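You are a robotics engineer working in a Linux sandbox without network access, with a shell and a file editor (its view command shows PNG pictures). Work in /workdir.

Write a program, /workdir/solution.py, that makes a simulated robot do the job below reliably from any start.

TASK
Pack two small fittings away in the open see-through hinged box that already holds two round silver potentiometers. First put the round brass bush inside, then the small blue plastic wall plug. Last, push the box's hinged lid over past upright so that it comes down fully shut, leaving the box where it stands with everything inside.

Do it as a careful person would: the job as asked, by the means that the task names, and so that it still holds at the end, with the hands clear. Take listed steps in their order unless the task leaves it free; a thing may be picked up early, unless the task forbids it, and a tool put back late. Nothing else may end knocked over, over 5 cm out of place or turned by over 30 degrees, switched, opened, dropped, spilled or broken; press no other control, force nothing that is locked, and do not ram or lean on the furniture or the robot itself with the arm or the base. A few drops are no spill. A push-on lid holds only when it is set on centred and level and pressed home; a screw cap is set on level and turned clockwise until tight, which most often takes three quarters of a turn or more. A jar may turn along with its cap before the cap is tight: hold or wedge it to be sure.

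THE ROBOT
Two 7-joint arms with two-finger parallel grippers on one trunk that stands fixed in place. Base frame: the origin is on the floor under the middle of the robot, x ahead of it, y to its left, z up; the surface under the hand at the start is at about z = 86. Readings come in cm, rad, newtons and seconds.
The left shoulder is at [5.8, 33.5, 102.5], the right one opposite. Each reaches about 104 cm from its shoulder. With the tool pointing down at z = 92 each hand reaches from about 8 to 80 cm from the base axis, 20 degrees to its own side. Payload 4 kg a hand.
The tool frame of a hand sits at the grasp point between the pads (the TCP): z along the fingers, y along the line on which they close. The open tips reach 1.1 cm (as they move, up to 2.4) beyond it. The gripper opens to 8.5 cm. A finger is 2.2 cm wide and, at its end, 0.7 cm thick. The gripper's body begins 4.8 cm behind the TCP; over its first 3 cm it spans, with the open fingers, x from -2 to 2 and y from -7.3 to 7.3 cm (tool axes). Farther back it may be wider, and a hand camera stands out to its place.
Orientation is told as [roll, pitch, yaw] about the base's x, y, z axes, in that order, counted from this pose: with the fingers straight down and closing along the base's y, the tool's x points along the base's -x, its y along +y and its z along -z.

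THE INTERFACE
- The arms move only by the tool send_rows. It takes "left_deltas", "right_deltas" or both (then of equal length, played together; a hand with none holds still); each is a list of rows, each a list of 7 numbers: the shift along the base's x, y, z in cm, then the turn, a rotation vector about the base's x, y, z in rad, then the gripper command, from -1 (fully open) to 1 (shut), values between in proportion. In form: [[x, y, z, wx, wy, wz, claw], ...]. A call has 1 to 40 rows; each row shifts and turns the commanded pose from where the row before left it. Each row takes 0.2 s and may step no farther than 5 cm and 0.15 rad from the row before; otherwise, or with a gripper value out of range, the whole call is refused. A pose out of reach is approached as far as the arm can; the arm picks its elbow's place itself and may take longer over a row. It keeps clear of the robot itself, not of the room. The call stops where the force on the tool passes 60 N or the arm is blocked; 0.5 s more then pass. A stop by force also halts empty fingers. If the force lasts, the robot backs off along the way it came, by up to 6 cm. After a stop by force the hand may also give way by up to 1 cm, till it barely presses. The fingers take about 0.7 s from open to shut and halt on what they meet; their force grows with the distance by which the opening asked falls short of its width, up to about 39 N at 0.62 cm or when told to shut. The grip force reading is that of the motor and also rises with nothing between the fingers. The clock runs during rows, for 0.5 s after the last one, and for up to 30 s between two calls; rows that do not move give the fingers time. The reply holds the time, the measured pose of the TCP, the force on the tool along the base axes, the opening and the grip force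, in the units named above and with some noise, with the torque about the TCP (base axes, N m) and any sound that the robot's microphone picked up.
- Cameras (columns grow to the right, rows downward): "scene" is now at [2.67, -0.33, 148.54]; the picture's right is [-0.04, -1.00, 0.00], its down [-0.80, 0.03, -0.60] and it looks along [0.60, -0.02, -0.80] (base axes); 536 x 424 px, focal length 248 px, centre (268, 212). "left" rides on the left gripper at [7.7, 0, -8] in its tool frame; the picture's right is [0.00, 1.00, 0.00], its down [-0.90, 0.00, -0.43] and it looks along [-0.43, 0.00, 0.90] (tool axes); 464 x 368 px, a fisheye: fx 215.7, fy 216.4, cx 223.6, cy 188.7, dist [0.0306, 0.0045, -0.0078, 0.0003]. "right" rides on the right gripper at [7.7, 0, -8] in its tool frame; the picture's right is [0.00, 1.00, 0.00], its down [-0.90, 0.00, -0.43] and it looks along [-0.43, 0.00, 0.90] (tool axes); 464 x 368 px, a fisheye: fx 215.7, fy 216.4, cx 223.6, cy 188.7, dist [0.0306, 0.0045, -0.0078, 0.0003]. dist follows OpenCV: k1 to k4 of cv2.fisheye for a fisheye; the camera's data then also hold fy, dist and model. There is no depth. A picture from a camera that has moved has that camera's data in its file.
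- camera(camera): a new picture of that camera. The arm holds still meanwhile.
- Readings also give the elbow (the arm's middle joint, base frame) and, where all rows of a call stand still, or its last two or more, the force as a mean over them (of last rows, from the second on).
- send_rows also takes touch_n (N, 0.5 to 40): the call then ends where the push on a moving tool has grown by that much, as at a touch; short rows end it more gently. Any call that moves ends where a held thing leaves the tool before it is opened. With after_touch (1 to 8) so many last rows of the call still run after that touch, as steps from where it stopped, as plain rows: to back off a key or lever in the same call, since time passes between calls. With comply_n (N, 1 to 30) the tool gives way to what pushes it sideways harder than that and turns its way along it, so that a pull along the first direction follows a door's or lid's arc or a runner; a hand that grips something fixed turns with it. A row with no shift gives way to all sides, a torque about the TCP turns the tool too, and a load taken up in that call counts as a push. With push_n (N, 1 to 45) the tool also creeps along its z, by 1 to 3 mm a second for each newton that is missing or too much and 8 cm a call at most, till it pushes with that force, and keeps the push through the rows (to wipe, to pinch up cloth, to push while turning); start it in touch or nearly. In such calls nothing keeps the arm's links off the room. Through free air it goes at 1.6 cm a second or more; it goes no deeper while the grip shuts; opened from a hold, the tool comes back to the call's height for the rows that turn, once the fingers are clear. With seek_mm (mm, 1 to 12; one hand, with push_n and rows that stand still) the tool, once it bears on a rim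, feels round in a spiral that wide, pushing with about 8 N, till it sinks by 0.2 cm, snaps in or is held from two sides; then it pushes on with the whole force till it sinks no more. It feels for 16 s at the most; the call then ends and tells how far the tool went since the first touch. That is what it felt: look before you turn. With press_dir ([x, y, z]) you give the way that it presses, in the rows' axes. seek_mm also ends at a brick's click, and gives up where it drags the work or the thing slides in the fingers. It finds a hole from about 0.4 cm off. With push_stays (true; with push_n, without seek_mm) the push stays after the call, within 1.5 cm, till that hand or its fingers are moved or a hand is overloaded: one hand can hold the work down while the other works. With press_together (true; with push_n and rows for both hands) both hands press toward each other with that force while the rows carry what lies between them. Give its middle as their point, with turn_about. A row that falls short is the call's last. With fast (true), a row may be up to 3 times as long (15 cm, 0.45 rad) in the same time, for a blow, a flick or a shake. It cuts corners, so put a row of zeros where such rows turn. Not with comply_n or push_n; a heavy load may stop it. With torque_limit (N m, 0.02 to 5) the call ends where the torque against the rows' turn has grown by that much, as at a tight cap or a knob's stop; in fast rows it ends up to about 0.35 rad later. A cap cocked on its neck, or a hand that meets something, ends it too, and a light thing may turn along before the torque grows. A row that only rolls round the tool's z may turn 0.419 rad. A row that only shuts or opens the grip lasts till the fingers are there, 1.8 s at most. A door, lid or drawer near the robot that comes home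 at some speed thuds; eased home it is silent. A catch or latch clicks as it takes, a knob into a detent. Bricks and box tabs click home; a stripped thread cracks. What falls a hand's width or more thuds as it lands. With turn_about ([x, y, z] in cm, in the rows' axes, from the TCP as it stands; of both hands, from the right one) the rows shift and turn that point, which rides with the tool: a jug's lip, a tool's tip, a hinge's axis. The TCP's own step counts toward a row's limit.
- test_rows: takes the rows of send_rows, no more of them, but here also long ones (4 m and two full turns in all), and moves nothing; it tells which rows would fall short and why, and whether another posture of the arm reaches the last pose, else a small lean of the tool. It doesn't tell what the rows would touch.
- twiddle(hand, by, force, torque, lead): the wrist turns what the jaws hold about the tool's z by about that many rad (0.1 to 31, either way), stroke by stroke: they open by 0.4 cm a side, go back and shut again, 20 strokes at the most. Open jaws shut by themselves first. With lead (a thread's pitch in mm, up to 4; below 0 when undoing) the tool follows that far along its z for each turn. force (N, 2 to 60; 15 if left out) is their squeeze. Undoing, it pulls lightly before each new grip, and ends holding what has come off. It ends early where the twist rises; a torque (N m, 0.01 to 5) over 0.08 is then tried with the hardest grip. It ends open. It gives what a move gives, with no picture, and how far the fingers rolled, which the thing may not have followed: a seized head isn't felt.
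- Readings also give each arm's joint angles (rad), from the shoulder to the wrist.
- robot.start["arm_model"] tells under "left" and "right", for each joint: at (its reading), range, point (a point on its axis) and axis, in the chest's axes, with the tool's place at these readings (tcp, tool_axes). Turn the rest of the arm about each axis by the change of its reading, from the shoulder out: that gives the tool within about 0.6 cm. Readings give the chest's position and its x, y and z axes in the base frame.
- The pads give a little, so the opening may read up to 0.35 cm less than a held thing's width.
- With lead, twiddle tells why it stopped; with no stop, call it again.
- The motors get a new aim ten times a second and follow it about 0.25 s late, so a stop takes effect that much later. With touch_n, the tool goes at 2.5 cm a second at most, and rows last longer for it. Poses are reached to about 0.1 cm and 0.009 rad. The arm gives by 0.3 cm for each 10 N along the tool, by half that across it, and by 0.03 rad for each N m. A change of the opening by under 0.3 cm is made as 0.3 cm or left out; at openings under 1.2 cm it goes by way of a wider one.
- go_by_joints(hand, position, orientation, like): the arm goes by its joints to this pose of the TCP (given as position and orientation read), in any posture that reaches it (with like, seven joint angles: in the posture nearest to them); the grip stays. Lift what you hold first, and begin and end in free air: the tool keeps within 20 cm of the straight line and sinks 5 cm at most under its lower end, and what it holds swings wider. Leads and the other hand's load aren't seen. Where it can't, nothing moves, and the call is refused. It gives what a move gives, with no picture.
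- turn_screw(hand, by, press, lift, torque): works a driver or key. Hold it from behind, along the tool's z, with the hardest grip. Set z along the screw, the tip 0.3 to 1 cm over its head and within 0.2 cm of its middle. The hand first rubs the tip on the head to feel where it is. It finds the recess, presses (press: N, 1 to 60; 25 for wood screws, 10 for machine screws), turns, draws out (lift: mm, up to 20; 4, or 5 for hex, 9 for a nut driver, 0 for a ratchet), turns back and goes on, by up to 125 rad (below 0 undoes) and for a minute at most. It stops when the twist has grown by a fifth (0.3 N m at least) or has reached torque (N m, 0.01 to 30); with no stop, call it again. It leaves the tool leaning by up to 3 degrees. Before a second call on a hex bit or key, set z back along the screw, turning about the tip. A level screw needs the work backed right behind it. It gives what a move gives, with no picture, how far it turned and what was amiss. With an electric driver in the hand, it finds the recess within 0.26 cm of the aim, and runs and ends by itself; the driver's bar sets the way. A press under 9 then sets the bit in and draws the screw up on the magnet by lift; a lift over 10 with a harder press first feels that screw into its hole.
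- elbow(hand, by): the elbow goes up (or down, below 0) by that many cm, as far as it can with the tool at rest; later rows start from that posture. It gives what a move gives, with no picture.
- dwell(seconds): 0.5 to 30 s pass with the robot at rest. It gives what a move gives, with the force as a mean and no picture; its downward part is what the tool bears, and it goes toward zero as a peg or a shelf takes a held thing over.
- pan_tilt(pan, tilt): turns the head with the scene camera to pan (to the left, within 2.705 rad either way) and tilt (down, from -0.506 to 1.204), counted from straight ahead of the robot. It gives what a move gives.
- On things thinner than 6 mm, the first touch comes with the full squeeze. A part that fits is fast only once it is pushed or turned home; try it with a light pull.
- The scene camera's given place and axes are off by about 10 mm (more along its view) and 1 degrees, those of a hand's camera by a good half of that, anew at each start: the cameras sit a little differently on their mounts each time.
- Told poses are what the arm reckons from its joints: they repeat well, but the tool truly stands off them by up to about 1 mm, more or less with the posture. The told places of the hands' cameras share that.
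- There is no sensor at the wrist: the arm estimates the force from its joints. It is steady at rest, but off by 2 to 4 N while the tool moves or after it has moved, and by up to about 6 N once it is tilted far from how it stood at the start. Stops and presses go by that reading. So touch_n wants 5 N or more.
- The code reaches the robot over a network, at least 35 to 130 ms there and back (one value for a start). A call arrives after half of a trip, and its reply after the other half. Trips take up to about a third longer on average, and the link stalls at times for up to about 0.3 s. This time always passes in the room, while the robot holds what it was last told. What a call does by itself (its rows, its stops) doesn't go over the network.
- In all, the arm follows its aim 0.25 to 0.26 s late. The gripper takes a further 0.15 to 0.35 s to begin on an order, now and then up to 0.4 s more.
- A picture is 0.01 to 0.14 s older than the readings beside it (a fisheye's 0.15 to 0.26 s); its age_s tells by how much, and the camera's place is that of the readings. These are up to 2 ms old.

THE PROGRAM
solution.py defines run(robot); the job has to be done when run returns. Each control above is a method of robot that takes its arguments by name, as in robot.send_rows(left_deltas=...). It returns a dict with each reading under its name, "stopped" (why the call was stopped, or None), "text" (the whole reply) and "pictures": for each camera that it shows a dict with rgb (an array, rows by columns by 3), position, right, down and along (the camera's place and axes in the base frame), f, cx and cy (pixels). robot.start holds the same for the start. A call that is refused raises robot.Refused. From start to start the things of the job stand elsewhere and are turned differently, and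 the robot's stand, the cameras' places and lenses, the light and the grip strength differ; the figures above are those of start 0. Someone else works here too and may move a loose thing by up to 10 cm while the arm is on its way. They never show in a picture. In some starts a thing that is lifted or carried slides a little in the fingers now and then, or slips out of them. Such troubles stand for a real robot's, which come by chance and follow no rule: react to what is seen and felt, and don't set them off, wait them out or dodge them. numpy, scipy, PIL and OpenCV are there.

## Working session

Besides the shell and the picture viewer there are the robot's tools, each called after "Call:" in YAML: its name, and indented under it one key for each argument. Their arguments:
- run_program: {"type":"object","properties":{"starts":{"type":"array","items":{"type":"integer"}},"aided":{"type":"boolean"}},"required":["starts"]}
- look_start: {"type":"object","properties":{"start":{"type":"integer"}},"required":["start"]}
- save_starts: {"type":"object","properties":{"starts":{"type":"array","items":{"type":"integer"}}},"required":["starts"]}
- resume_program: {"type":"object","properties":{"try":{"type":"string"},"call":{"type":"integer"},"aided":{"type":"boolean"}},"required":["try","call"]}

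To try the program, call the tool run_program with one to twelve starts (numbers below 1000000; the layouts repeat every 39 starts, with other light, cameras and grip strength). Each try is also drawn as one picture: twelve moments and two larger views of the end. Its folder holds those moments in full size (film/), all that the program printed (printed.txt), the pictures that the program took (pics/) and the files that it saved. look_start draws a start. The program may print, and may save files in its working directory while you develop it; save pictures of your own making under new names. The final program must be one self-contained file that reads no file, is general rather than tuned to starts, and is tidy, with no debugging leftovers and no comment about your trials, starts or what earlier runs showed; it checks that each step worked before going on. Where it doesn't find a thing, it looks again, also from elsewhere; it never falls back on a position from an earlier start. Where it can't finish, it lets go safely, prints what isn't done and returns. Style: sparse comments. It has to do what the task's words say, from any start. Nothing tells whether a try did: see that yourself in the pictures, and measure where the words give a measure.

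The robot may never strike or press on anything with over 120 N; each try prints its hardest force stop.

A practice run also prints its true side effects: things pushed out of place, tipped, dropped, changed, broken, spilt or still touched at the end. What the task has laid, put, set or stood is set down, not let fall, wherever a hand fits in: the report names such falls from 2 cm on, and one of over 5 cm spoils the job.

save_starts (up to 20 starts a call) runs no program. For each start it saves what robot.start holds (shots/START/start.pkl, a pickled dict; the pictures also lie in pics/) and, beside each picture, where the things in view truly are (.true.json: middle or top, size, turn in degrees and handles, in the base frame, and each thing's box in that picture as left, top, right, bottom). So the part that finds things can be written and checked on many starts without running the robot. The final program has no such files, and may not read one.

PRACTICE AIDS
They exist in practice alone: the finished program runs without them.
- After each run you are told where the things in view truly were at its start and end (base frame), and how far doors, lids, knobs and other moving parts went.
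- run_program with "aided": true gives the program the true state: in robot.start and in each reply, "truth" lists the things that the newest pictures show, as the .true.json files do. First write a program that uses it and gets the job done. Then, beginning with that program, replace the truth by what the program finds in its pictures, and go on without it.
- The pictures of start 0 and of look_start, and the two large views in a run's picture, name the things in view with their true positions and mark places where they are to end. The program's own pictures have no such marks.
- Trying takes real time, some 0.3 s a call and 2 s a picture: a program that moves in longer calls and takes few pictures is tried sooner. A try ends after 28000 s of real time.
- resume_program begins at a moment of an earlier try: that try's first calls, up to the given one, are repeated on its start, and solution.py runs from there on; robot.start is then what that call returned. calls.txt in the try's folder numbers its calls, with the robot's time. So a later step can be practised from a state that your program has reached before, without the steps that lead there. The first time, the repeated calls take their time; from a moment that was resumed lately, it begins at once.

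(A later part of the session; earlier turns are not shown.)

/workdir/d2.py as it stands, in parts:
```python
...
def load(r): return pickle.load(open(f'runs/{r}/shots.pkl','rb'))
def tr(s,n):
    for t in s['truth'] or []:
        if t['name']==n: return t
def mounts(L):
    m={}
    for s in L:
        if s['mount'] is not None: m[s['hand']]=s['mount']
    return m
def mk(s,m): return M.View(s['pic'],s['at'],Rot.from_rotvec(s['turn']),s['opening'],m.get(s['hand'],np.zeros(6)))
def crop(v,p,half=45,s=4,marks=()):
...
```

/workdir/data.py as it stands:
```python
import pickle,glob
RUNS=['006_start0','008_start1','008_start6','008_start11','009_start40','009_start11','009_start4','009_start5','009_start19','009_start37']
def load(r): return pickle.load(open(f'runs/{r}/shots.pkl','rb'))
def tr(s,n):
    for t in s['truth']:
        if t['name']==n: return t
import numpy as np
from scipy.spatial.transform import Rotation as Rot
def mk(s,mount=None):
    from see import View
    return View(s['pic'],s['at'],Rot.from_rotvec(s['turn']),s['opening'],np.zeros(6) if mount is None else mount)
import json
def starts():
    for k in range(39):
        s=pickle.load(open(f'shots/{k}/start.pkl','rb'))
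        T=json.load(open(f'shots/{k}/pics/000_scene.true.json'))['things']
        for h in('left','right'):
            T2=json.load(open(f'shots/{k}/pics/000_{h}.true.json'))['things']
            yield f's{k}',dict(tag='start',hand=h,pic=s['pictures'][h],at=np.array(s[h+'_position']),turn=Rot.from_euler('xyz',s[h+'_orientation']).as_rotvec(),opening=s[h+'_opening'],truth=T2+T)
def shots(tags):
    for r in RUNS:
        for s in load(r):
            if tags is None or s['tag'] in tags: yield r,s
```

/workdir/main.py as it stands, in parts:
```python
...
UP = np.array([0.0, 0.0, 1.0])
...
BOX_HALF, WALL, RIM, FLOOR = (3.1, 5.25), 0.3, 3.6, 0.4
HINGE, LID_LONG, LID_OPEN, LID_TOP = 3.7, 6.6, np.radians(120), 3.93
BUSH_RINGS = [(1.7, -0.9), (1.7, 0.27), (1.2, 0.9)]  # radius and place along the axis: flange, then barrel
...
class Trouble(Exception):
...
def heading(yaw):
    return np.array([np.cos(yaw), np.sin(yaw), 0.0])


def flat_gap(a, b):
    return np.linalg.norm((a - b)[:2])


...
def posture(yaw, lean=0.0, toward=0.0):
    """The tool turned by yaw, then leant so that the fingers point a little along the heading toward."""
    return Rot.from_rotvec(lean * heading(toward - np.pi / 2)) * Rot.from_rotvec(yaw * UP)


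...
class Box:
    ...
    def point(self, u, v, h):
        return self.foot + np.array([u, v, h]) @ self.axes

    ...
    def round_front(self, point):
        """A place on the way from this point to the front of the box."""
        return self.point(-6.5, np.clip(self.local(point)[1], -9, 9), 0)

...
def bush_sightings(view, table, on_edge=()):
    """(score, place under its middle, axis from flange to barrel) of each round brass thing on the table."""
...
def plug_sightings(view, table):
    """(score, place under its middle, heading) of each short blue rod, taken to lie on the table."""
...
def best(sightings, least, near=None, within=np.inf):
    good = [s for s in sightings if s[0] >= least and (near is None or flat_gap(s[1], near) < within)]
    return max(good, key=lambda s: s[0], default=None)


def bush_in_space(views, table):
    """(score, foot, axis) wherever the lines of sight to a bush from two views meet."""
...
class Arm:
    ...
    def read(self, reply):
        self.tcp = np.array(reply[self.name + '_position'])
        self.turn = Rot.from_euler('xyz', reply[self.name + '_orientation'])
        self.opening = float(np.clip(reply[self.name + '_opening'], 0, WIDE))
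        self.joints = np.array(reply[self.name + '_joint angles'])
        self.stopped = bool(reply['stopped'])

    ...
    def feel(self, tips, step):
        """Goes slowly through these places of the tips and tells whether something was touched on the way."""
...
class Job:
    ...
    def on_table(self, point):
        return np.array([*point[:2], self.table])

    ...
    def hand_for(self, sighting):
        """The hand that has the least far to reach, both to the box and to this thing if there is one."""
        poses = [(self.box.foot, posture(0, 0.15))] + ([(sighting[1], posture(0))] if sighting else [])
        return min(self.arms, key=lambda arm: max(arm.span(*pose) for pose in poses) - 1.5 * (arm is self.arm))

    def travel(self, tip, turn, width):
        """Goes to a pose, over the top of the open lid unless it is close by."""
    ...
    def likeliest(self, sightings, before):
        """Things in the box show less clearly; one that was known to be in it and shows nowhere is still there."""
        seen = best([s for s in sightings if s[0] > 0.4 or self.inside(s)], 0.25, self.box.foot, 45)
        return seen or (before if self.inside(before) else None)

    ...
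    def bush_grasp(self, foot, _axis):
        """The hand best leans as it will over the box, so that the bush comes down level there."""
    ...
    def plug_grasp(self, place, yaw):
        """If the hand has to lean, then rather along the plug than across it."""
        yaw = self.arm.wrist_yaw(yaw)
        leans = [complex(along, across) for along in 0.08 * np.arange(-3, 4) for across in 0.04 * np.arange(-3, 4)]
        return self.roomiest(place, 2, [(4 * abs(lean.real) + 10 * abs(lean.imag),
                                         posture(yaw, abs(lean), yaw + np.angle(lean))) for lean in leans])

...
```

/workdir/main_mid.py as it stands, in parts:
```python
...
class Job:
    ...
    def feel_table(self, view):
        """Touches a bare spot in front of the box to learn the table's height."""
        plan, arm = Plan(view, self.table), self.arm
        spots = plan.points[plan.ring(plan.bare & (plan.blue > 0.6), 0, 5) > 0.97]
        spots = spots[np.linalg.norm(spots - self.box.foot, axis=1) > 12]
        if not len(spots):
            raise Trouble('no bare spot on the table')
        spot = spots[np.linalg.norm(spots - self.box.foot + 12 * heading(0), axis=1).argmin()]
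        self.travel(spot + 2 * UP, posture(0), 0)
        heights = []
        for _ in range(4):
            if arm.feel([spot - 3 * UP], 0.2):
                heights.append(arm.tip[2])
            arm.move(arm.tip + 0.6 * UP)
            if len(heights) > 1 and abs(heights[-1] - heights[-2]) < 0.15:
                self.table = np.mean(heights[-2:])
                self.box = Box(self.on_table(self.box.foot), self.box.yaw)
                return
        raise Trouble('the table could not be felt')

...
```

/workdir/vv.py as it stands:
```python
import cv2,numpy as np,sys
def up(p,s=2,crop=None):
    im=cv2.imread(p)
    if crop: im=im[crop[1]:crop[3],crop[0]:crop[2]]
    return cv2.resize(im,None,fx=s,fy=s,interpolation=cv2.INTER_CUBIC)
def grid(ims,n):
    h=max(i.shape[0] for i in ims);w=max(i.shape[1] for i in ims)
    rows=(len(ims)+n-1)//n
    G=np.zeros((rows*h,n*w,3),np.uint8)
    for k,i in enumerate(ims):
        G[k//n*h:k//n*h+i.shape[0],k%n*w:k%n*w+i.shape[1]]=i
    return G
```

```bash
cd /workdir && python ev.py 021 | cut -c1-900;  python ev.py 022 | cut -c1-900
```

```text
021_start24 Il t0.00 t0.03 H feel:plug(-0.01,1.5) grip:plug(0.11,0.5) w0.00/1.3 C feel:plug!SHORT(2.41,0.5) move:release!SHORT(7.87,0.8) Il L3.96 Il OK
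022_start30 Il t0.01 t0.02 H grip:bush(1.06,2.5) move:carry(3.30,0.0) C- Il H- Il H grip:bush(1.01,2.5) C feel:bush(1.38,2.5) Ir H feel:plug(0.01,1.5) grip:plug(0.15,0.5) C Il L3.91 Il OK
      bush 0:[61.0, 18.0, 86.9] 8:[56.3, 13.2, 86.9] 12:[54.5, 8.5, 86.9] 20:[61.1, 3.0, 87.3]
022_start31 Il t-0.00 t0.03 H grip:bush(1.25,2.4) C feel:bush(1.66,2.4) Ir H feel:plug(-0.03,1.5) grip:plug(0.11,0.5) C Ir L3.94 Ir OK
      bush 0:[61.0, 13.0, 86.9] 6:[54.1, 18.7, 86.9] 10:[61.1, -1.9, 87.3]
022_start32 Il t0.00 t0.03 H grip:bush(1.26,2.5) C feel:bush(1.66,2.4) Ir H feel:plug(-0.08,1.5) grip:plug(0.07,0.4) C Il L3.97 w0.54/2.5 Il OK
022_start33 Il t0.00 t0.03 H grip:bush(1.24,2.5) C feel:bush(1.63,2.5) Ir H feel:plug(0.02,1.5) grip:plug(0.13,0.4) C Ir L3.98 Ir OK
022_start34 Il t0.01 t0.03 H- Il H grip:bush(1.12,2.4) C feel:bush(1.52,2.4) Ir H feel:plug(0.03,1.5) grip:plug(0.14,0.5) C Ir L4.03 Ir OK
      bush 0:[51.0, 8.0, 86.9] 6:[46.1, 2.5, 86.9] 14:[51.0, -6.8, 87.3]
022_start35 w0.41/2.2 Il t0.00 t0.04 H grip:bush(1.22,2.5) move:carry(4.58,0.0) C- Il H grip:bush(1.28,2.5) C feel:bush(1.67,2.5) Ir H feel:plug(0.00,1.5) grip:plug(0.11,0.4) C Ir L3.93 Ir OK
      bush 0:[56.0, 13.0, 86.9] 8:[50.4, 4.6, 86.9] 15:[56.0, -2.1, 87.3]
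022_start36 Il t0.01 t0.02 H grip:bush(1.30,2.5) C feel:bush(1.69,2.5) Ir H feel:plug(-0.02,1.5) grip:plug(0.11,0.4) C Il L3.96 w0.52/2.5 Il OK
022_start38 Il t0.01 t0.02 H grip:bush(1.17,2.5) C feel:bush(1.56,2.5) Ir H feel:plug(0.00,1.4) grip:plug(0.12,0.4) C Il L3.94 Il OK
```

```bash
cd /workdir && cat > e12.py <<'EOF'
from d2 import *
import sys
ims=[]
for a in sys.argv[1:]:
    r,ks=a.split(':'); L=load(r); m=mounts(L)
    for k in map(int,ks.split(',')):
        s=L[k]; v=mk(s,m); t=tr(s,'brass guide bush')
        print(r,k,s['tag'][:20],s['at'],Rot.from_rotvec(s['turn']).as_euler('xyz'),t and t['centre'],[(round(float(a),2),p[:2].round(2).tolist(),ax[2]) for a,p,ax in M.bush_sightings(v,s['table'])])
        ims.append(cv2.cvtColor(s['pic']['rgb'],cv2.COLOR_RGB2BGR))
while len(ims)%3: ims.append(ims[0]*0)
cv2.imwrite('v/a.png',np.vstack([np.hstack(ims[i:i+3]) for i in range(0,len(ims),3)]))
EOF
python e12.py 022_start30:11,12,13 022_start34:5,6,7
```

```text
022_start30 11 home_in<stow_bush<pa [56.15 13.33 98.99] [-0.  -0.   0.6] [56.3, 13.2, 86.9] [(0.75, [56.18, 13.22], np.float64(1.0)), (0.2, [87.61, -11.94], np.float64(1.0)), (0.15, [73.71, -15.28], np.float64(1.0))]
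022_start30 12 home_in<stow_bush<pa [56.14 13.24 91.91] [ 0.  -0.   0.6] [54.5, 8.5, 86.9] [(0.14, [54.33, 8.62], np.float64(1.0))]
022_start30 13 inspect<pack [ 58.7   -4.97 101.45] [ 0.  -0.3 -0. ] [54.5, 8.5, 86.9] [(0.83, [54.34, 8.55], np.float64(1.0)), (0.14, [77.72, -10.19], np.float64(1.0))]
022_start34 5 home_in<stow_bush<pa [51.12  8.14 99.03] [-0.01  0.    0.15] [51.0, 8.0, 86.9] [(0.7, [51.06, 8.12], np.float64(1.0)), (0.12, [33.36, 23.15], np.float64(1.0)), (0.15, [71.19, -22.82], np.float64(1.0)), (0.17, [63.73, -25.47], np.float64(-1.0))]
022_start34 6 home_in<stow_bush<pa [51.11  8.15 91.95] [-0.    0.    0.15] [46.1, 2.5, 86.9] [(0.07, [46.96, 3.64], np.float64(1.0))]
022_start34 7 inspect<pack [ 48.85 -14.76 101.51] [-0.01 -0.3   0.  ] [46.1, 2.5, 86.9] [(0.77, [46.11, 2.62], np.float64(1.0)), (0.12, [68.04, -20.09], np.float64(1.0))]
```

View /workdir/v/a.png

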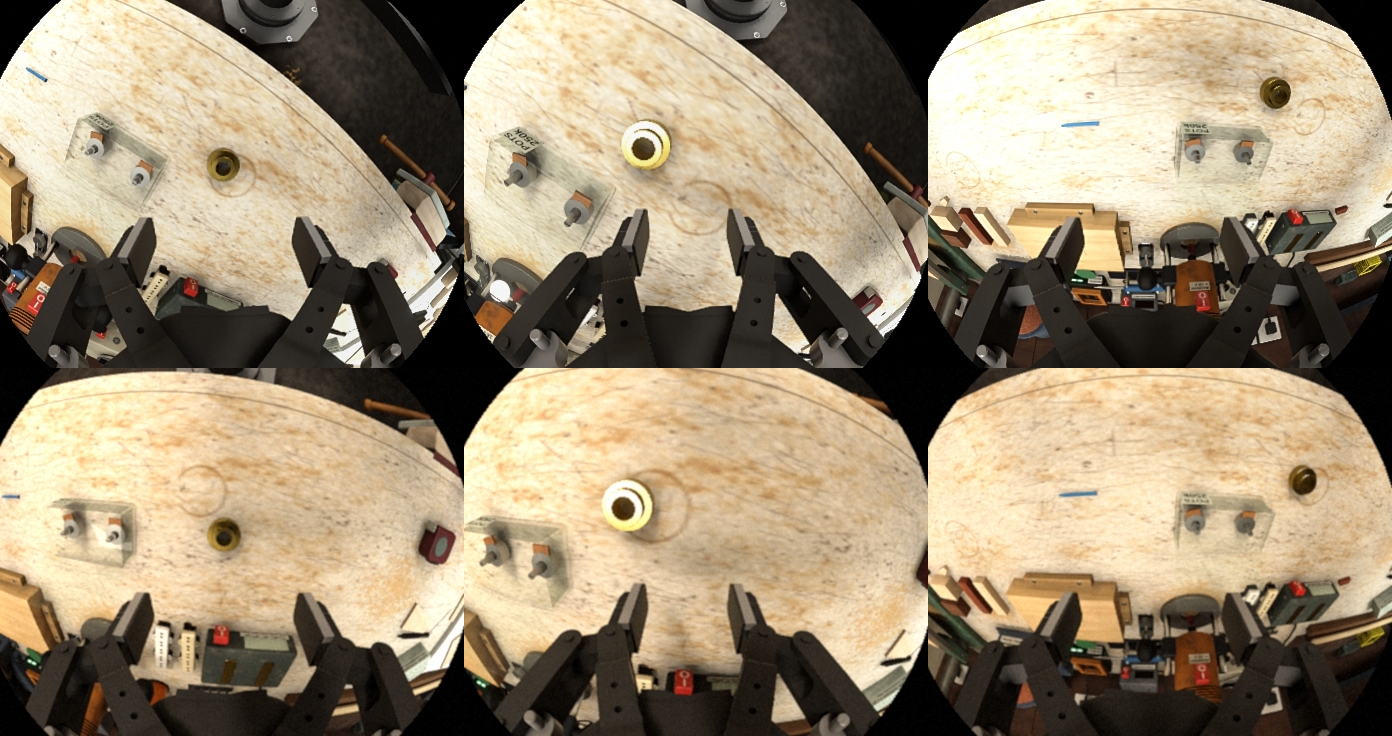

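```bash
cd /workdir && nproc && cat > e13.py <<'EOF'
from d2 import *
import sys,collections
from multiprocessing import Pool
def one(r):
    L=load(r); m=mounts(L); out=[]; run=[]
    last={}
    for k,s in enumerate(L):
        if not s['truth']: continue
        for n in('brass guide bush','blue wall plug','clear parts box','clear box lid'):
            if tr(s,n): last[n]=tr(s,n)
        tag=s['tag'].split('<')[0]
        if tag=='carry' or len(last)<4 or k>45: run=[]; continue
        v=mk(s,m); box=np.array(last['clear parts box']['centre'])
        c=np.array(last['blue wall plug']['centre'])
        for a,p,_ in M.plug_sightings(v,s['table']):
            if M.flat_gap(p,c)>3.5 and M.flat_gap(p,box)<45: out.append(('plugfalse',round(float(a),2),r,k,tag,(p-box)[:2].round().tolist()))
        c=np.array(last['brass guide bush']['centre'])
        if tag!='inspect':
            for a,p,_ in M.bush_sightings(v,s['table']):
                if M.flat_gap(p,c)>3.5 and M.flat_gap(p,box)<45: out.append(('bushfalse',round(float(a),2),r,k,tag,(p-box)[:2].round().tolist()))
        run=run+[v] if tag=='inspect' else []
        if len(run)==3:
            S=M.bush_in_space(run,s['table'])
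            out+=[('spacefalse',round(float(a),2),r,k,tag,(p-box)[:2].round().tolist()) for a,p,_ in S if M.flat_gap(p,c)>2.5]
            st=('lid' if last['clear box lid']['now']<20 else 'in') if M.flat_gap(c,box)<2.5 else 'out'
            out.append(('bush-'+st,round(float(max([a for a,p,_ in S if M.flat_gap(p,c)<2.5],default=0)),2),r,k))
            c=np.array(last['blue wall plug']['centre'])
            st=('lid' if last['clear box lid']['now']<20 else 'in') if M.flat_gap(c,box)<2.8 else 'out'
            out.append(('plug-'+st,round(float(max([a for w in run for a,p,_ in M.plug_sightings(w,s['table']) if M.flat_gap(p,c)<3.5],default=0)),2),r,k))
            run=[]
    return out
if __name__=='__main__':
    cv2.setNumThreads(1)
    R=[p.split('/')[1] for p in sorted(glob.glob('runs/*/shots.pkl')) if p.split('/')[1][:3] in('010','011','013','022')]
    E=collections.defaultdict(list)
    for o in Pool(4).map(one,R):
        for x in o: E[x[0]].append(x[1:])
    for k,v in sorted(E.items()): print(k,len(v),sorted(v,reverse='false' in k)[:6])
EOF
OMP_NUM_THREADS=1 timeout 560 python e13.py
```

```text
2
bush-in 76 [(0.44, '013_start23', 31), (0.49, '011_start15', 19), (0.51, '011_start13', 17), (0.51, '013_start26', 31), (0.53, '011_start13', 20), (0.53, '013_start29', 26)]
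bush-lid 25 [(0.28, '013_start26', 34), (0.31, '013_start23', 34), (0.31, '022_start31', 21), (0.34, '011_start3', 22), (0.35, '011_start21', 22), (0.36, '011_start15', 22)]
bush-out 49 [(0.5, '013_start29', 10), (0.53, '013_start27', 16), (0.54, '013_start27', 26), (0.55, '013_start27', 21), (0.55, '013_start29', 15), (0.55, '013_start29', 20)]
bushfalse 240 [(0.76, '011_start3', 6, 'home_in', [-6.0, 16.0]), (0.76, '011_start3', 6, 'home_in', [-6.0, 16.0]), (0.75, '011_start3', 6, 'home_in', [-6.0, 16.0]), (0.64, '013_start29', 11, 'home_in', [-3.0, 5.0]), (0.64, '013_start27', 17, 'home_in', [-3.0, 5.0]), (0.35, '013_start26', 1, 'lookouts', [13.0, -31.0])]
plug-in 27 [(0.7, '011_start18', 17), (0.71, '011_start21', 19), (0.72, '011_start13', 20), (0.72, '011_start20', 17), (0.76, '022_start31', 18), (0.77, '011_start8', 20)]
plug-lid 25 [(0.5, '011_start21', 22), (0.57, '022_start31', 21), (0.65, '011_start18', 20), (0.65, '011_start20', 20), (0.67, '011_start13', 23), (0.67, '011_start14', 20)]
plug-out 98 [(0.63, '013_start28', 15), (0.65, '013_start29', 4), (0.65, '013_start29', 10), (0.66, '011_start8', 14), (0.68, '011_start16', 9), (0.69, '011_start13', 4)]
plugfalse 55 [(0.77, '022_start30', 17, 'home_in', [-18.0, 25.0]), (0.61, '013_start27', 12, 'home_in', [-18.0, 25.0]), (0.48, '022_start35', 11, 'home_in', [-18.0, 29.0]), (0.48, '022_start30', 16, 'home_in', [-18.0, 29.0]), (0.43, '013_start27', 13, 'stow_bush', [-17.0, 22.0]), (0.43, '013_start26', 11, 'home_in', [-19.0, 26.0])]
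spacefalse 27 [(0.3, '011_start3', 4, 'inspect', [12.0, -12.0]), (0.28, '022_start31', 12, 'inspect', [12.0, -12.0]), (0.26, '022_start34', 16, 'inspect', [11.0, -12.0]), (0.25, '022_start31', 21, 'inspect', [13.0, -12.0]), (0.24, '022_start34', 25, 'inspect', [11.0, -12.0]), (0.24, '022_start34', 22, 'inspect', [11.0, -12.0])]
```

```bash
cd /workdir && cat > e14.py <<'EOF'
from d2 import *
from multiprocessing import Pool
def one(r):
    L=load(r); m=mounts(L); out=[]; last={}
    for k,s in enumerate(L):
        if not s['truth']: continue
        for n in('blue wall plug','clear parts box'):
            if tr(s,n): last[n]=tr(s,n)
        tag=s['tag'].split('<')[0]
        if tag not in('inspect','lookouts') or len(last)<2 or k>45: continue
        v=mk(s,m); box=np.array(last['clear parts box']['centre']); c=np.array(last['blue wall plug']['centre'])
        for a,p,_ in M.plug_sightings(v,s['table']):
            if M.flat_gap(p,c)>3.5 and M.flat_gap(p,box)<45: out.append((round(float(a),2),r,k,tag,(p-box)[:2].round().tolist()))
    return out
if __name__=='__main__':
    cv2.setNumThreads(1)
    R=[p.split('/')[1] for p in sorted(glob.glob('runs/*/shots.pkl')) if p.split('/')[1][:3] in('010','011','012','013','022')]
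    for x in sorted(sum(Pool(2).map(one,R),[]),reverse=True)[:12]: print(x)
    ims=[]
    for r,k in(('022_start30',17),('013_start27',12),('022_start35',11)):
        L=load(r); s=L[k]; v=mk(s,mounts(L)); p=M.best(M.plug_sightings(v,s['table']),0,np.array([40,28,86.]),12)
        ims.append(crop(v,p[1],50,4))
    cv2.imwrite('v/a.png',np.hstack(ims))
EOF
OMP_NUM_THREADS=1 timeout 560 python e14.py
```

```text
(0.3, '022_start36', 3, 'inspect', [-19.0, 31.0])
(0.29, '011_start20', 0, 'lookouts', [-25.0, 37.0])
(0.28, '022_start36', 19, 'inspect', [-18.0, 31.0])
(0.27, '011_start12', 4, 'inspect', [-2.0, -1.0])
(0.26, '011_start8', 4, 'inspect', [-2.0, -1.0])
(0.25, '022_start30', 30, 'inspect', [-18.0, 31.0])
(0.24, '022_start36', 4, 'inspect', [-2.0, 0.0])
(0.24, '013_start27', 1, 'lookouts', [28.0, -11.0])
(0.23, '022_start31', 16, 'inspect', [-16.0, -0.0])
(0.23, '022_start31', 10, 'inspect', [-16.0, -0.0])
(0.23, '011_start13', 4, 'inspect', [-2.0, -1.0])
(0.22, '022_start38', 4, 'inspect', [-2.0, -1.0])
```

View /workdir/v/a.png

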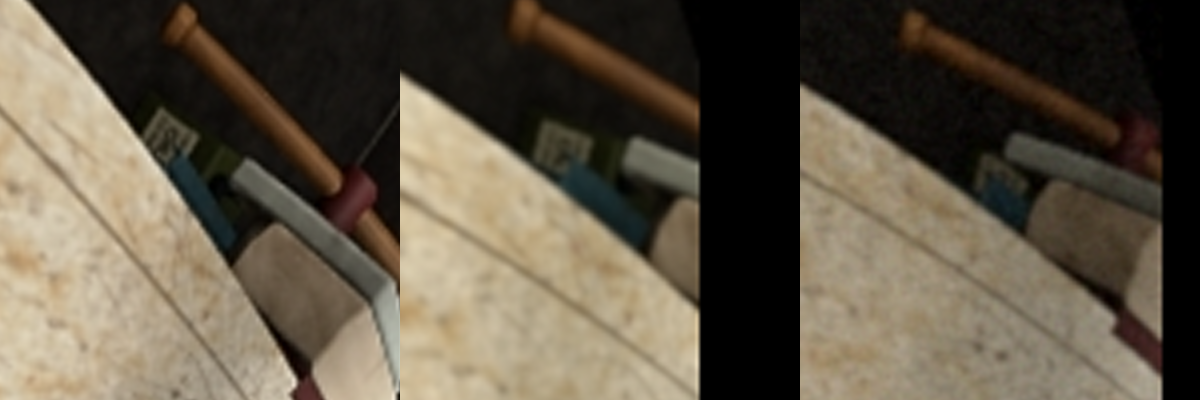

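```bash
cd /workdir && sed -i 's/if s\[0\] > 0.4 or self.inside(s)\], 0.25,/if s[0] > 0.4 or self.inside(s)], 0.33,/; s/np.radians(120), 3.93/np.radians(120), 3.96/' main.py && grep -n "0.33,\|3.96" main.py; cat > e15.py <<'EOF'
import main as M, numpy as np, types, sys
from multiprocessing import Pool
class R:
    start={f'{h}_{k}':v for h in('left','right') for k,v in dict(position=[40,0,110],orientation=[0,0,0],opening=8.5).items()}
    start.update({'left_joint angles':[0]*7,'right_joint angles':[0]*7,'stopped':None})
def one(b):
    j=M.Job(R); j.box=M.Box(np.array([*b,86.]),0); out=[f'box {b}']
    for v in (10,9,8.5,8,7.5,7.1):
        row=''
        for u in range(-9,8):
            p=j.box.point(u,v,0)
            if np.hypot(u+1,v-15)>10.3: row+=' '; continue
            j.arm=j.arms[0]; j.arm=j.hand_for((1,p)); a=j.bush_grasp(p,M.UP) is not None; n=j.arm.name[0]
            j.arm=j.arms[1-j.arms.index(j.arm)]
            row+=n if a else 'o' if j.bush_grasp(p,M.UP) is not None else '#'
        row+=' | '
        w={10:11,9:10,8.5:9,8:8.5,7.5:8,7.1:7.5}[v]
        for u in range(-11,6):
            p=j.box.point(u,-w,0)
            if np.hypot(u+3,16.3-w)>10.3: row+=' '; continue
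            j.arm=j.arms[1]; j.arm=j.hand_for((1,p)); a=j.plug_grasp(p,np.pi/2) is not None; n=j.arm.name[0]
            j.arm=j.arms[1-j.arms.index(j.arm)]
            row+=n if a else 'o' if j.plug_grasp(p,np.pi/2) is not None else '#'
        out.append(f'{v:5} {row} {-w}')
    return '\n'.join(out)
if __name__=='__main__':
    for o in Pool(2).map(one,[(52,-7),(57,-7),(62,-2),(62,3),(67,3),(62,13)]): print(o)
EOF
OMP_NUM_THREADS=1 timeout 560 python e15.py; cat runs/*/shots.pkl >/dev/null; python - <<'EOF'
import glob,json,collections
c=collections.Counter()
for p in glob.glob('/workdir/shots/*/pics/*scene.true.json')+glob.glob('/workdir/shots/*/*scene.true.json'):
    d=json.load(open(p)); d=d if isinstance(d,list) else d.get('things',d)
    for t in d:
        if t['name']=='clear parts box': c[tuple(round(x) for x in t['centre'][:2])]+=1
print(sorted(c.items()))
EOF
```

```text
17:HINGE, LID_LONG, LID_OPEN, LID_TOP = 3.7, 6.6, np.radians(120), 3.96
671:        seen = best([s for s in sightings if s[0] > 0.4 or self.inside(s)], 0.33, self.box.foot, 45)
box (52, -7)
   10 rrrrrrlllllllllll | rrrrrrrrrrrrrrrrr -11
    9 rrrrrrrllllllllll | rrrrrrrrrrrrrrrrr -10
  8.5  rrrrrrlllllllll  |  rrrrrrrrrrrrrrr  -9
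    8  rrrrrrrllllllll  |   rrrrrrrrrrrrr   -8.5
  7.5  rrrrrrrllllllll  |   rrrrrrrrrrrrr   -8
  7.1   rrrrrrlllllll   |    rrrrrrrrrrr    -7.5
box (57, -7)
   10 rrrrrrlllllllllll | rrrrrrrrrrrrrrrrr -11
    9 rrrrrrlllllllllll | rrrrrrrrrrrrrrrrr -10
  8.5  rrrrrrlllllllll  |  rrrrrrrrrrrrrrr  -9
    8  rrrrrrlllllllll  |   rrrrrrrrrrrrr   -8.5
  7.5  rrrrrrlllllllll  |   rrrrrrrrrrrrr   -8
  7.1   rrrrrrlllllll   |    rrrrrrrrrrr    -7.5
box (62, -2)
   10 lllllllllllllllll | rrrrrrrrrrrrrrrrr -11
    9 lllllllllllllllll | rrrrrrrrrrrrrrrrr -10
  8.5  lllllllllllllll  |  rrrrrrrrrrrrrrr  -9
    8  lllllllllllllll  |   rrrrrrrrrrrrr   -8.5
  7.5  lllllllllllllll  |   rrrrrrrrrrrrr   -8
  7.1   lllllllllllll   |    rrrrrrrrrrr    -7.5
box (62, 3)
   10 lllllllllllllllll | rrrrrrrrrrrrrrrrr -11
    9 lllllllllllllllll | lrrrrrrrrrrrrrrrr -10
  8.5  lllllllllllllll  |  lrrrrrrrrrrrrrr  -9
    8  lllllllllllllll  |   lrrrrrrrrrrrr   -8.5
  7.5  lllllllllllllll  |   lrrrrrrrrrrrr   -8
  7.1   lllllllllllll   |    rrrrrrrrrrr    -7.5
box (67, 3)
   10 lllllllllllllllll | lrrrrrrrrrrrrrrrr -11
    9 lllllllllllllllll | llrrrrrrrrrrrrrrr -10
  8.5  lllllllllllllll  |  lrrrrrrrrrrrrrr  -9
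    8  lllllllllllllll  |   lrrrrrrrrrrrr   -8.5
  7.5  lllllllllllllll  |   lrrrrrrrrrrrr   -8
  7.1   lllllllllllll   |    lrrrrrrrrrr    -7.5
box (62, 13)
   10 lllllllllllllllll | lllllllllllllllll -11
    9 lllllllllllllllll | lllllllllllllllll -10
  8.5  lllllllllllllll  |  lllllllllllllll  -9
    8  lllllllllllllll  |   lllllllllllll   -8.5
  7.5  lllllllllllllll  |   lllllllllllll   -8
  7.1   lllllllllllll   |    lllllllllll    -7.5
[((52, -7), 2), ((52, -2), 3), ((52, 3), 2), ((52, 8), 2), ((52, 13), 1), ((57, -7), 2), ((57, -2), 2), ((57, 3), 3), ((57, 8), 1), ((62, -7), 1), ((62, -2), 3), ((62, 3), 7), ((62, 8), 1), ((62, 13), 2), ((67, -2), 3), ((67, 3), 3), ((67, 13), 1)]
```

```bash
cd /workdir && cat > e16.py <<'EOF'
from e15 import *
def one(b):
    j=M.Job(R); j.box=M.Box(np.array([*b,86.]),0); bad=[]; n=0
    for what,(u0,v0) in(('bush',(-1,15)),('plug',(-3,-16.3))):
        for r in(7,8.5,10):
            for a in np.radians(range(0,360,12)):
                u,v=u0+r*np.cos(a),v0+r*np.sin(a)
                if abs(v)<7.3 and abs(u)<5: continue
                p=j.box.point(u,v,0); j.arm=j.arms[what=='plug']; j.arm=j.hand_for((1,p)); n+=1
                g=j.bush_grasp(p,M.UP) if what=='bush' else j.plug_grasp(p,np.pi/2)
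                if g is None: bad.append((what,j.arm.name[0],round(float(u),1),round(float(v),1)))
    return b,n,bad
if __name__=='__main__':
    for o in Pool(2).map(one,[(62,-7),(67,-2),(67,13),(52,13),(67,3),(52,-7)]): print(o)
EOF
OMP_NUM_THREADS=1 timeout 560 python e16.py
```

```text
((62, -7), 168, [])
((67, -2), 168, [])
((67, 13), 168, [])
((52, 13), 168, [])
((67, 3), 168, [])
((52, -7), 168, [])
```

```bash
cd /workdir && sed -n 545,930p main.py; python -m pyflakes main.py 2>&1 | head
```

```text
class Job:
    def __init__(self, robot):
        self.robot = robot
        self.arms = [Arm(robot, 'left'), Arm(robot, 'right')]
        self.table = TABLE_ABOUT
        self.box = self.bush = self.plug = self.spot = None
        self.flange_up = self.lid_shut = False
        self.attempt = 0

    def work(self):
        for arm in sorted(self.arms, key=Arm.twisted):
            arm.untwist()
            arm.park()
        self.find_box()
        self.pack()
        self.shut_lid()

    def left_to_do(self):
        steps = {'the bush is not in the box': self.inside(self.bush),
                 'the wall plug is not in the box': self.inside(self.plug), 'the lid is not shut': self.lid_shut}
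        return [step for step, done in steps.items() if not done]

    def inside(self, sighting):
        return bool(sighting) and self.box.surrounds(sighting[1])

    def on_table(self, point):
        return np.array([*point[:2], self.table])

    def use(self, arm):
        if arm is not self.arm:
            self.arm.rise(self.table + SAFE_HEIGHT)
            self.arm.park()
            self.arm = arm

    def hand_for(self, sighting):
        """The hand that has the least far to reach, both to the box and to this thing if there is one."""
        poses = [(self.box.foot, posture(0, 0.15))] + ([(sighting[1], posture(0))] if sighting else [])
        return min(self.arms, key=lambda arm: max(arm.span(*pose) for pose in poses) - 1.5 * (arm is self.arm))

    def travel(self, tip, turn, width):
        """Goes to a pose, over the top of the open lid unless it is close by."""
        arm, safe = self.arm, self.table + SAFE_HEIGHT
        if flat_gap(arm.tip, tip) > 1.5 or (turn * arm.turn.inv()).magnitude() > 0.2:
            arm.rise(safe)
            arm.width = width
            if tip[2] < safe and not arm.move(np.array([*tip[:2], safe]), turn):
                return False
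        arm.width = width
        return arm.move(tip, turn)

    def lookouts(self):
        """Views of the bench from one place after another."""
        for spot, arm in itertools.product(LOOKOUTS, self.arms):
            self.use(arm)
            self.travel(*arm.lookout(spot), WIDE)
            yield arm.look()

    def find_box(self):
        views, sightings = [], []
        for view in self.lookouts():
            views.append(view)
            sightings.append(box_sightings(view, self.table))
            votes = [(sum((best(others, 0, place, 4) or [0])[0] for others in sightings), place)
                     for score, place in itertools.chain(*sightings) if score > 0.65]
            if len(views) >= 2 and best(votes, 0.85):
                break
        else:
            raise Trouble('the box was not found')
        self.box = Box(best(votes, 0)[1], 0.0)
        self.bush = best([s for view in views for s in bush_sightings(view, self.table)], 0.6)
        self.use(self.hand_for(self.bush))
        self.feel_table(min(views, key=lambda view: flat_gap(view.origin, self.box.foot)))
        top = self.inspect()
        turned = Box(self.box.foot, self.box.yaw + np.pi)
        if lid_tint(top, turned) - lid_tint(top, self.box) > 0.018:
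            self.box = turned

    def feel_table(self, view):
        """Touches a bare spot in front of the box to learn the table's height."""
        plan, arm = Plan(view, self.table), self.arm
        spots = plan.points[plan.ring(plan.bare & (plan.blue > 0.6), 0, 5) > 0.97]
        spots = spots[np.linalg.norm(spots - self.box.foot, axis=1) > 12]
        if not len(spots):
            raise Trouble('no bare spot on the table')
        self.spot = spots[np.linalg.norm(spots - self.box.foot + 12 * heading(0), axis=1).argmin()]
        self.travel(self.spot + 2 * UP, posture(0), 0)
        heights = []
        for _ in range(4):
            if arm.feel([self.spot - 3 * UP], 0.2):
                heights.append(arm.tip[2])
            arm.move(arm.tip + 0.6 * UP)
            if len(heights) > 1 and abs(heights[-1] - heights[-2]) < 0.15:
                self.table = np.mean(heights[-2:])
                self.box, self.spot = Box(self.on_table(self.box.foot), self.box.yaw), self.on_table(self.spot)
                return
        raise Trouble('the table could not be felt')

    def inspect(self):
        """Looks at the box from both sides and from above, and notes where it and the fittings are."""
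        arm, centre = self.arm, self.box.foot
        for attempt in range(4):
            views = []
            for x, y, z, yaw, lean in ((-13, -8, 21, 0, 0.3), (-14, 8, 25, 0.15, 0.12), (0, 0, 21.5, np.pi / 2, 0)):
                place = centre + [x, y * arm.side, z + attempt]
                self.travel(*arm.camera_pose(place, yaw * arm.side, lean), WIDE)
                views.append(arm.look())
            if arm.mount is None:
                arm.mount = fit_mount(views, centre - 6 * heading(0))
            box, walls = fit_box(views[2], Box(centre, self.box.yaw), 11, np.pi / 2)
            if arm.mount is not None and walls[0] > 0.4 - 0.07 * attempt and flat_gap(box.foot, centre) < 2.6:
                break
            seen = best([s for view in views[:2] for s in box_sightings(view, self.table)], 0.65)
            centre = box.foot if walls[1] > 0.4 else seen[1] if seen else centre
        else:
            raise Trouble('the box could not be made out')
        self.box = box
        self.bush = self.likeliest(bush_in_space(views, self.table), self.bush)
        sightings = [plug_sightings(view, self.table) for view in views]
        self.plug = self.likeliest(itertools.chain(*sightings), self.plug)
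        if self.plug:
            self.plug = best(sightings[2], 0.25, self.plug[1], 3) or self.plug
        return views[2]

    def likeliest(self, sightings, before):
        """Things in the box show less clearly; one that was known to be in it and shows nowhere is still there."""
        seen = best([s for s in sightings if s[0] > 0.4 or self.inside(s)], 0.33, self.box.foot, 45)
        return seen or (before if self.inside(before) else None)

    def search(self, finder):
        for view in self.lookouts():
            seen = best(finder(view, self.table), 0.5, self.box.foot, 45)
            if seen:
                return seen
        return None

    def pack(self):
        for self.attempt in range(ATTEMPTS):
            next_thing = self.stow_plug() if self.inside(self.bush) else self.stow_bush()
            self.use(self.hand_for(next_thing))
            self.inspect()
            if self.inside(self.bush) and self.inside(self.plug):
                return
        raise Trouble('no try got it in')

    def home_in(self, sighting, finder, grasp, height, width):
        """Hovers ever closer over a fitting until it is seen to stay put; gives its place and the hand's turn."""
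        for level in (SAFE_HEIGHT, height, height, height, height):
            place = self.on_table(sighting[1])
            turn = grasp(place, *sighting[2:])
            if turn is None or not self.travel(place + level * UP, turn, WIDE if level > height else width):
                return None
            found = finder(self.arm.look(), self.table)
            seen = best(found, 0.45, place, 14) or best(found, 0.3, place, 2)
            if seen is None and level > height:
                continue
            if seen is None or self.inside(seen):
                return None
            sighting = seen
            if level == height and flat_gap(seen[1], place) < 0.3:
                turn = grasp(*seen[1:])
                return None if turn is None else (seen[1], turn)
        return None

    def carry(self, place, height, turn, end):
        """Takes the held fitting round to the box's front and over the rim to end. Tells whether it got there
        and the box is seen under it; if only the box is amiss, the fitting is put back."""
        arm, box = self.arm, self.box
        lift = (arm.tip[2] - self.table + 2.2) * UP
        way = [(self.on_table(arm.tip) + lift, arm.aim_turn), (box.round_front(place) + lift, arm.aim_turn),
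               (box.point(-6.5, 0, height), turn), (box.point(end, 0, height), turn)]
        for k, pose in enumerate(way):
            if not arm.move(*pose, step=2) or not arm.holding:
                break
        else:
            seen, walls = fit_box(arm.look(), box, 1.5, 0.2)
            if walls[1:].sum() > 1.1:
                if flat_gap(seen.foot, box.foot) > 0.35:
                    self.box = seen
                return True
        for pose in way[k::-1]:
            if arm.holding:
                arm.move(*pose, step=2)
        self.let_go()
        return False

    def let_go(self):
        """Sets down whatever the hand still holds, or gives a fallen thing time to settle."""
        arm = self.arm
        if arm.holding:
            arm.feel([self.on_table(arm.tip)], 0.3)
        if arm.holding:
            arm.grip(arm.opening + 0.6)
        else:
            self.robot.dwell(seconds=1.5)
        arm.rise(self.table + SAFE_HEIGHT)

    def roomiest(self, tip, width, options):
        """Of these (cost, turn) the turn that reaches and best keeps the hand clear of the box, or None."""
        rooms = [(self.box.clearance(tip, turn, width), cost, turn) for cost, turn in options
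                 if self.arm.span(tip + 2 * UP, turn) < WRIST_REACH]
        return (best([(min(room, 1) - cost, turn) for room, cost, turn in rooms if room > 0.15], -9) or [0, None])[1]

    def bush_lean(self):
        return self.arm.lean_for(self.box.point(-0.6, 0, 6.2), self.arm.wrist_yaw(self.box.yaw))

    def bush_grasp(self, foot, _axis):
        """The hand best leans as it will over the box, so that the bush comes down level there."""
        arm, level, options = self.arm, self.bush_lean(), []
        # Each new attempt looks from another side, in case glare hid the bush.
        liked = arm.side * (0.15 + 0.5 * (self.attempt % 5))
        for yaw in arm.side * np.arange(-0.3, 2.8, 0.15):
            for lean in {min(arm.lean_for(foot + 4 * UP, yaw, level), 0.34), level - 0.15, level - 0.3, level + 0.15}:
                options.append((4 * abs(lean - level) + 0.3 * abs(yaw - liked), posture(yaw, lean, yaw)))
        return self.roomiest(foot + 1.25 * UP, 5, options)

    def lay_flat(self, foot, axis):
        """Takes a bush that stands on its edge to a bare spot and tips it onto its flange there."""
        arm, along = self.arm, np.arctan2(axis[1], axis[0])
        tip = self.on_table(foot) + 0.3 * axis + 0.9 * UP
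        turn = self.roomiest(tip, 5, [(abs(lean - 0.3), posture(arm.wrist_yaw(along), -lean, along))
                                      for lean in (0.15, 0.3, 0.45)])
        if turn is None or not self.travel(tip + 3 * UP, turn, 5) or arm.feel([tip], 0.3):
            return
        arm.grip(0)
        tipped = Rot.from_rotvec(0.6 * np.cross(axis, UP)) * turn
        for place, hold in ((self.on_table(arm.tip), turn), (self.box.round_front(foot), turn), (self.spot, tipped)):
            if not arm.holding or not arm.move(place + 3 * UP, hold, step=2):
                break
        self.let_go()

    def stow_bush(self):
        """One go at putting the bush in the box; gives the thing to be dealt with next."""
        if self.bush is None:
            self.bush = self.search(bush_sightings)
            self.use(self.hand_for(self.bush))
        arm = self.arm
        if self.bush is None or arm.mount is None:
            return self.bush
        _, foot, axis = self.bush
        if not axis[2] and foot[2] > self.table - 0.4:
            self.lay_flat(foot, axis)
            return self.bush
        grasp = self.home_in(self.bush, bush_sightings, self.bush_grasp, 4, 5)
        if grasp is None:
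            return self.bush
        foot, turn = grasp
        slope = turn.apply(heading(0))[2]
        # The barrel is gripped just above the flange; the tips sink a little as they close.
        above = 1.25 + FINGER_HALF * abs(slope) + tip_len(2.4) - tip_len(5)
        arm.move(foot + 3 * UP, turn)
        if arm.feel([foot + above * UP], 0.3):
            return self.bush
        seen = best(bush_sightings(arm.look(), self.table), 0.45, foot, 14)
        if seen and flat_gap(seen[1], foot) > 0.6:
            return self.bush
        arm.grip(0)
        if not 1.5 < arm.opening < 3.8:
            arm.grip(5)
            return self.bush
        self.flange_up = arm.opening > 3
        yaw, lean = arm.wrist_yaw(self.box.yaw), max(min(slope, 0.25), self.bush_lean())
        held = arm.tip[2] - self.table + 1.5 * abs(lean - slope)
        if not self.carry(foot, held + RIM + 0.7, posture(yaw, lean, yaw), -0.6):
            return self.bush
        # It goes to the front wall between the potentiometers, which leaves room behind it for the plug.
        for u in (-0.6, -0.2, -0.9):
            arm.move(self.box.point(u, 0, held + RIM + 0.7))
            way = [(u, RIM - 0.7), (u - 0.4, 1.8), (u - 0.4, -0.4)]
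            arm.feel([self.box.point(u, 0, held + h) for u, h in way], 0.3)
            if not arm.holding:
                break
            # Round the wide flange the fingers come to rest on the potentiometers.
            if arm.tip[2] - self.table - held < FLOOR + (1.1 if self.flange_up else 0.6):
                self.bush = (1, arm.tip - held * UP, UP)
                break
        self.release(arm.opening + 0.5)
        return self.plug

    def release(self, width):
        """Opens a little and draws the fingers out of the box along their length."""
        arm = self.arm
        if arm.holding:
            arm.grip(width)
        arm.move(arm.tip + 6 * arm.turn.apply(UP), step=1.5)

    def plug_grasp(self, place, yaw):
        """If the hand has to lean, then rather along the plug than across it."""
        yaw = self.arm.wrist_yaw(yaw)
        leans = [complex(along, across) for along in 0.08 * np.arange(-3, 4) for across in 0.04 * np.arange(-3, 4)]
        return self.roomiest(place, 2, [(4 * abs(lean.real) + 10 * abs(lean.imag),
                                         posture(yaw, abs(lean), yaw + np.angle(lean))) for lean in leans])

    def sweep_clear(self, place, yaw):
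        """Pushes a plug that lies too close to the box's front along that wall and past its corner."""
        arm, box = self.arm, self.box
        u, v, _ = box.local(place)
        if u > -BOX_HALF[0] or box.clearance(place, posture(arm.wrist_yaw(yaw)), 2) > 0.5:
            return
        way = np.copysign(1, v)
        start, end = (box.point(min(u, -BOX_HALF[0] - 1.45), k * way, 0) for k in (abs(v) - 3.8, BOX_HALF[1] + 2))
        turn = posture(arm.wrist_yaw(box.yaw), max(arm.lean_for(p + 2 * UP, box.yaw) for p in (start, end)), box.yaw)
        if self.travel(start + 1.2 * UP, turn, 0) and arm.feel([start - 0.6 * UP], 0.15):
            arm.move(arm.tip + 0.1 * UP)
            arm.move(arm.tip + end - start, step=0.6)
            arm.move(arm.tip - 0.5 * way * box.axes[1])

    def stow_plug(self):
        """One go at putting the plug in the box; gives the thing to be dealt with next."""
        if self.plug is None:
            self.plug = self.search(plug_sightings)
            self.use(self.hand_for(self.plug))
        arm = self.arm
        if self.plug is None or arm.mount is None:
            return self.plug
        grasp = self.home_in(self.plug, plug_sightings, self.plug_grasp, 3, 2)
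        if grasp is None:
            self.sweep_clear(*self.plug[1:])
            return self.plug
        place, turn = grasp
        slope = np.linalg.norm(turn.apply(UP)[:2])
        arm.width = 1.5
        arm.move(place + (1 + slope) * UP, turn)
        if not arm.feel([place - 0.6 * UP], 0.15) or arm.tip[2] > self.table + 0.28 + 1.45 * slope:
            return self.plug
        if slope < 0.05:
            arm.move(arm.tip + 0.1 * UP)
        arm.grip(0)
        if not 0.25 < arm.opening < 0.8:
            arm.grip(2)
            return self.plug
        # The hand leans away from the open lid and reaches in behind the bush, or lays the plug on it.
        bush_at = self.box.local(self.bush[1])[0]
        u = np.clip(bush_at, -0.6, 1.2) if self.flange_up or bush_at > -0.4 else 1.5
        lean = arm.lean_for(self.box.point(u, 0, 5), self.box.yaw, 0.3)
        turn = posture(arm.wrist_yaw(self.box.yaw + np.pi / 2), lean, self.box.yaw)
        start = u - 2.85 * np.tan(lean)
        if not self.carry(place, 4.85, turn, start):
            return self.plug
        for back in (0, 0, 0.4, -0.3):
            arm.move(self.box.point(start - back, 0, 4.85))
            arm.feel([self.box.point(u - back, 0, 2)], 0.3)
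            if not arm.holding or arm.tip[2] < self.table + RIM - 0.5:
                break
        self.release(0.8)
        return None

    def shut_lid(self):
        for _ in range(3):
            top = self.push_lid()
            self.lid_shut = top is not None and abs(top - LID_TOP) < 0.18
            self.inspect()
            if self.lid_shut:
                return
        raise Trouble('the lid is not felt to lie flat on the box')

    def push_lid(self):
        """Guides the lid down with the closed fingers; gives the height at which it then bears, or None."""
        arm, box = self.arm, self.box
        lean = arm.lean_for(box.on_lid(LID_LONG, LID_OPEN) + 2.5 * (box.axes[0] + UP), box.yaw, 0.1)
        turn = posture(arm.wrist_yaw(box.yaw), lean, box.yaw)
        up = turn.apply(UP)
        back = np.cross(box.axes[1], up)

        def tip_at(angle):
            # The fingers' side bears on the lid's edge at first, their end on its top later.
            contact = box.on_lid(LID_LONG, angle) - 1.7 * up if angle > np.pi / 2 - lean else box.on_lid(4.9, angle)
            return contact + WALL / 2 * np.array([np.sin(angle), 0, np.cos(angle)]) @ box.axes + FINGER_HALF * back

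        behind = tip_at(LID_OPEN) + 1.1 * back
        ready = self.travel(box.point(0, 0, SAFE_HEIGHT + 1), turn, 0) and arm.move(behind + 4 * up)
        if not ready or arm.feel([behind], 0.4):
            return None
        if not arm.send([(arm.tcp_for(tip_at(a), turn), turn) for a in np.radians(np.arange(126, 9, -4))]):
            return None
        touched = arm.feel([tip_at(np.radians(10)) - 1.6 * UP], 0.15)
        return arm.tip[2] - FINGER_HALF * np.sin(lean) - self.table if touched else None

    def finish(self):
        if self.arm.holding:
            self.let_go()
        self.arm.rise(self.table + SAFE_HEIGHT)
        self.arm.park()


def run(robot):
python3.13: No module named pyflakes
```

```bash
cd /workdir && python - <<'EOF'
s=open('main.py').read()
def rep(a,b,n=1):
    global s
    assert s.count(a)==n,(a,s.count(a))
    s=s.replace(a,b)
rep("raise Trouble('no try got it in')","raise Trouble('the fittings could not be packed')")
rep('''            way = [(u, RIM - 0.7), (u - 0.4, 1.8), (u - 0.4, -0.4)]
            arm.feel([self.box.point(u, 0, held + h) for u, h in way], 0.3)
''','''            way = [(0, RIM - 0.7), (0.4, 1.8), (0.4, -0.4)]
            arm.feel([self.box.point(u - forward, 0, held + h) for forward, h in way], 0.3)
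''')
s=s.replace("self.spot","self.bare_spot")
rep('''        self.bare_spot = spots[np.linalg.norm(spots - self.box.foot + 12 * heading(0), axis=1).argmin()]
        self.travel(self.bare_spot + 2 * UP, posture(0), 0)
''','''        spot = spots[np.linalg.norm(spots - self.box.foot + 12 * heading(0), axis=1).argmin()]
        self.travel(spot + 2 * UP, posture(0), 0)
''')
rep("arm.feel([self.bare_spot - 3 * UP], 0.2)","arm.feel([spot - 3 * UP], 0.2)")
rep("self.on_table(self.bare_spot)","self.on_table(spot)")
rep('''        for place, hold in ((self.on_table(arm.tip), turn), (self.box.round_front(foot), turn), (self.bare_spot, tipped)):
''','''        way = [(self.on_table(arm.tip), turn), (self.box.round_front(foot), turn), (self.bare_spot, tipped)]
        for place, hold in way:
''')
open('main.py','w').write(s)
import random
random.seed(5); L=list(range(39)); random.shuffle(L)
N=[39*random.randrange(30,25000)+k for k in L]; print(N[:12],N[12:24],N[24:36],N[36:],sep='\n')
EOF
awk 'length>120{print FILENAME": "FNR}' main.py; python -c "import main" && cp main.py solution.py && cp main.py main_v3.py; grep -n "truth\|print\|open(" solution.py
```

```text
[213938, 370875, 401977, 255352, 690299, 867419, 800821, 262891, 233319, 883749, 252773, 490928]
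[383017, 28732, 462737, 531400, 213257, 187364, 338299, 84402, 425256, 386282, 771906, 750234]
[5477, 762813, 867523, 905568, 433014, 85538, 397286, 455296, 392304, 615552, 891179, 404704]
[237309, 616144, 605062]
937:            print(f'Stopped: {why}.')
939:    print(f"Not done: {', '.join(left)}." if left else 'Done: both fittings are in the box and its lid is shut.')
```

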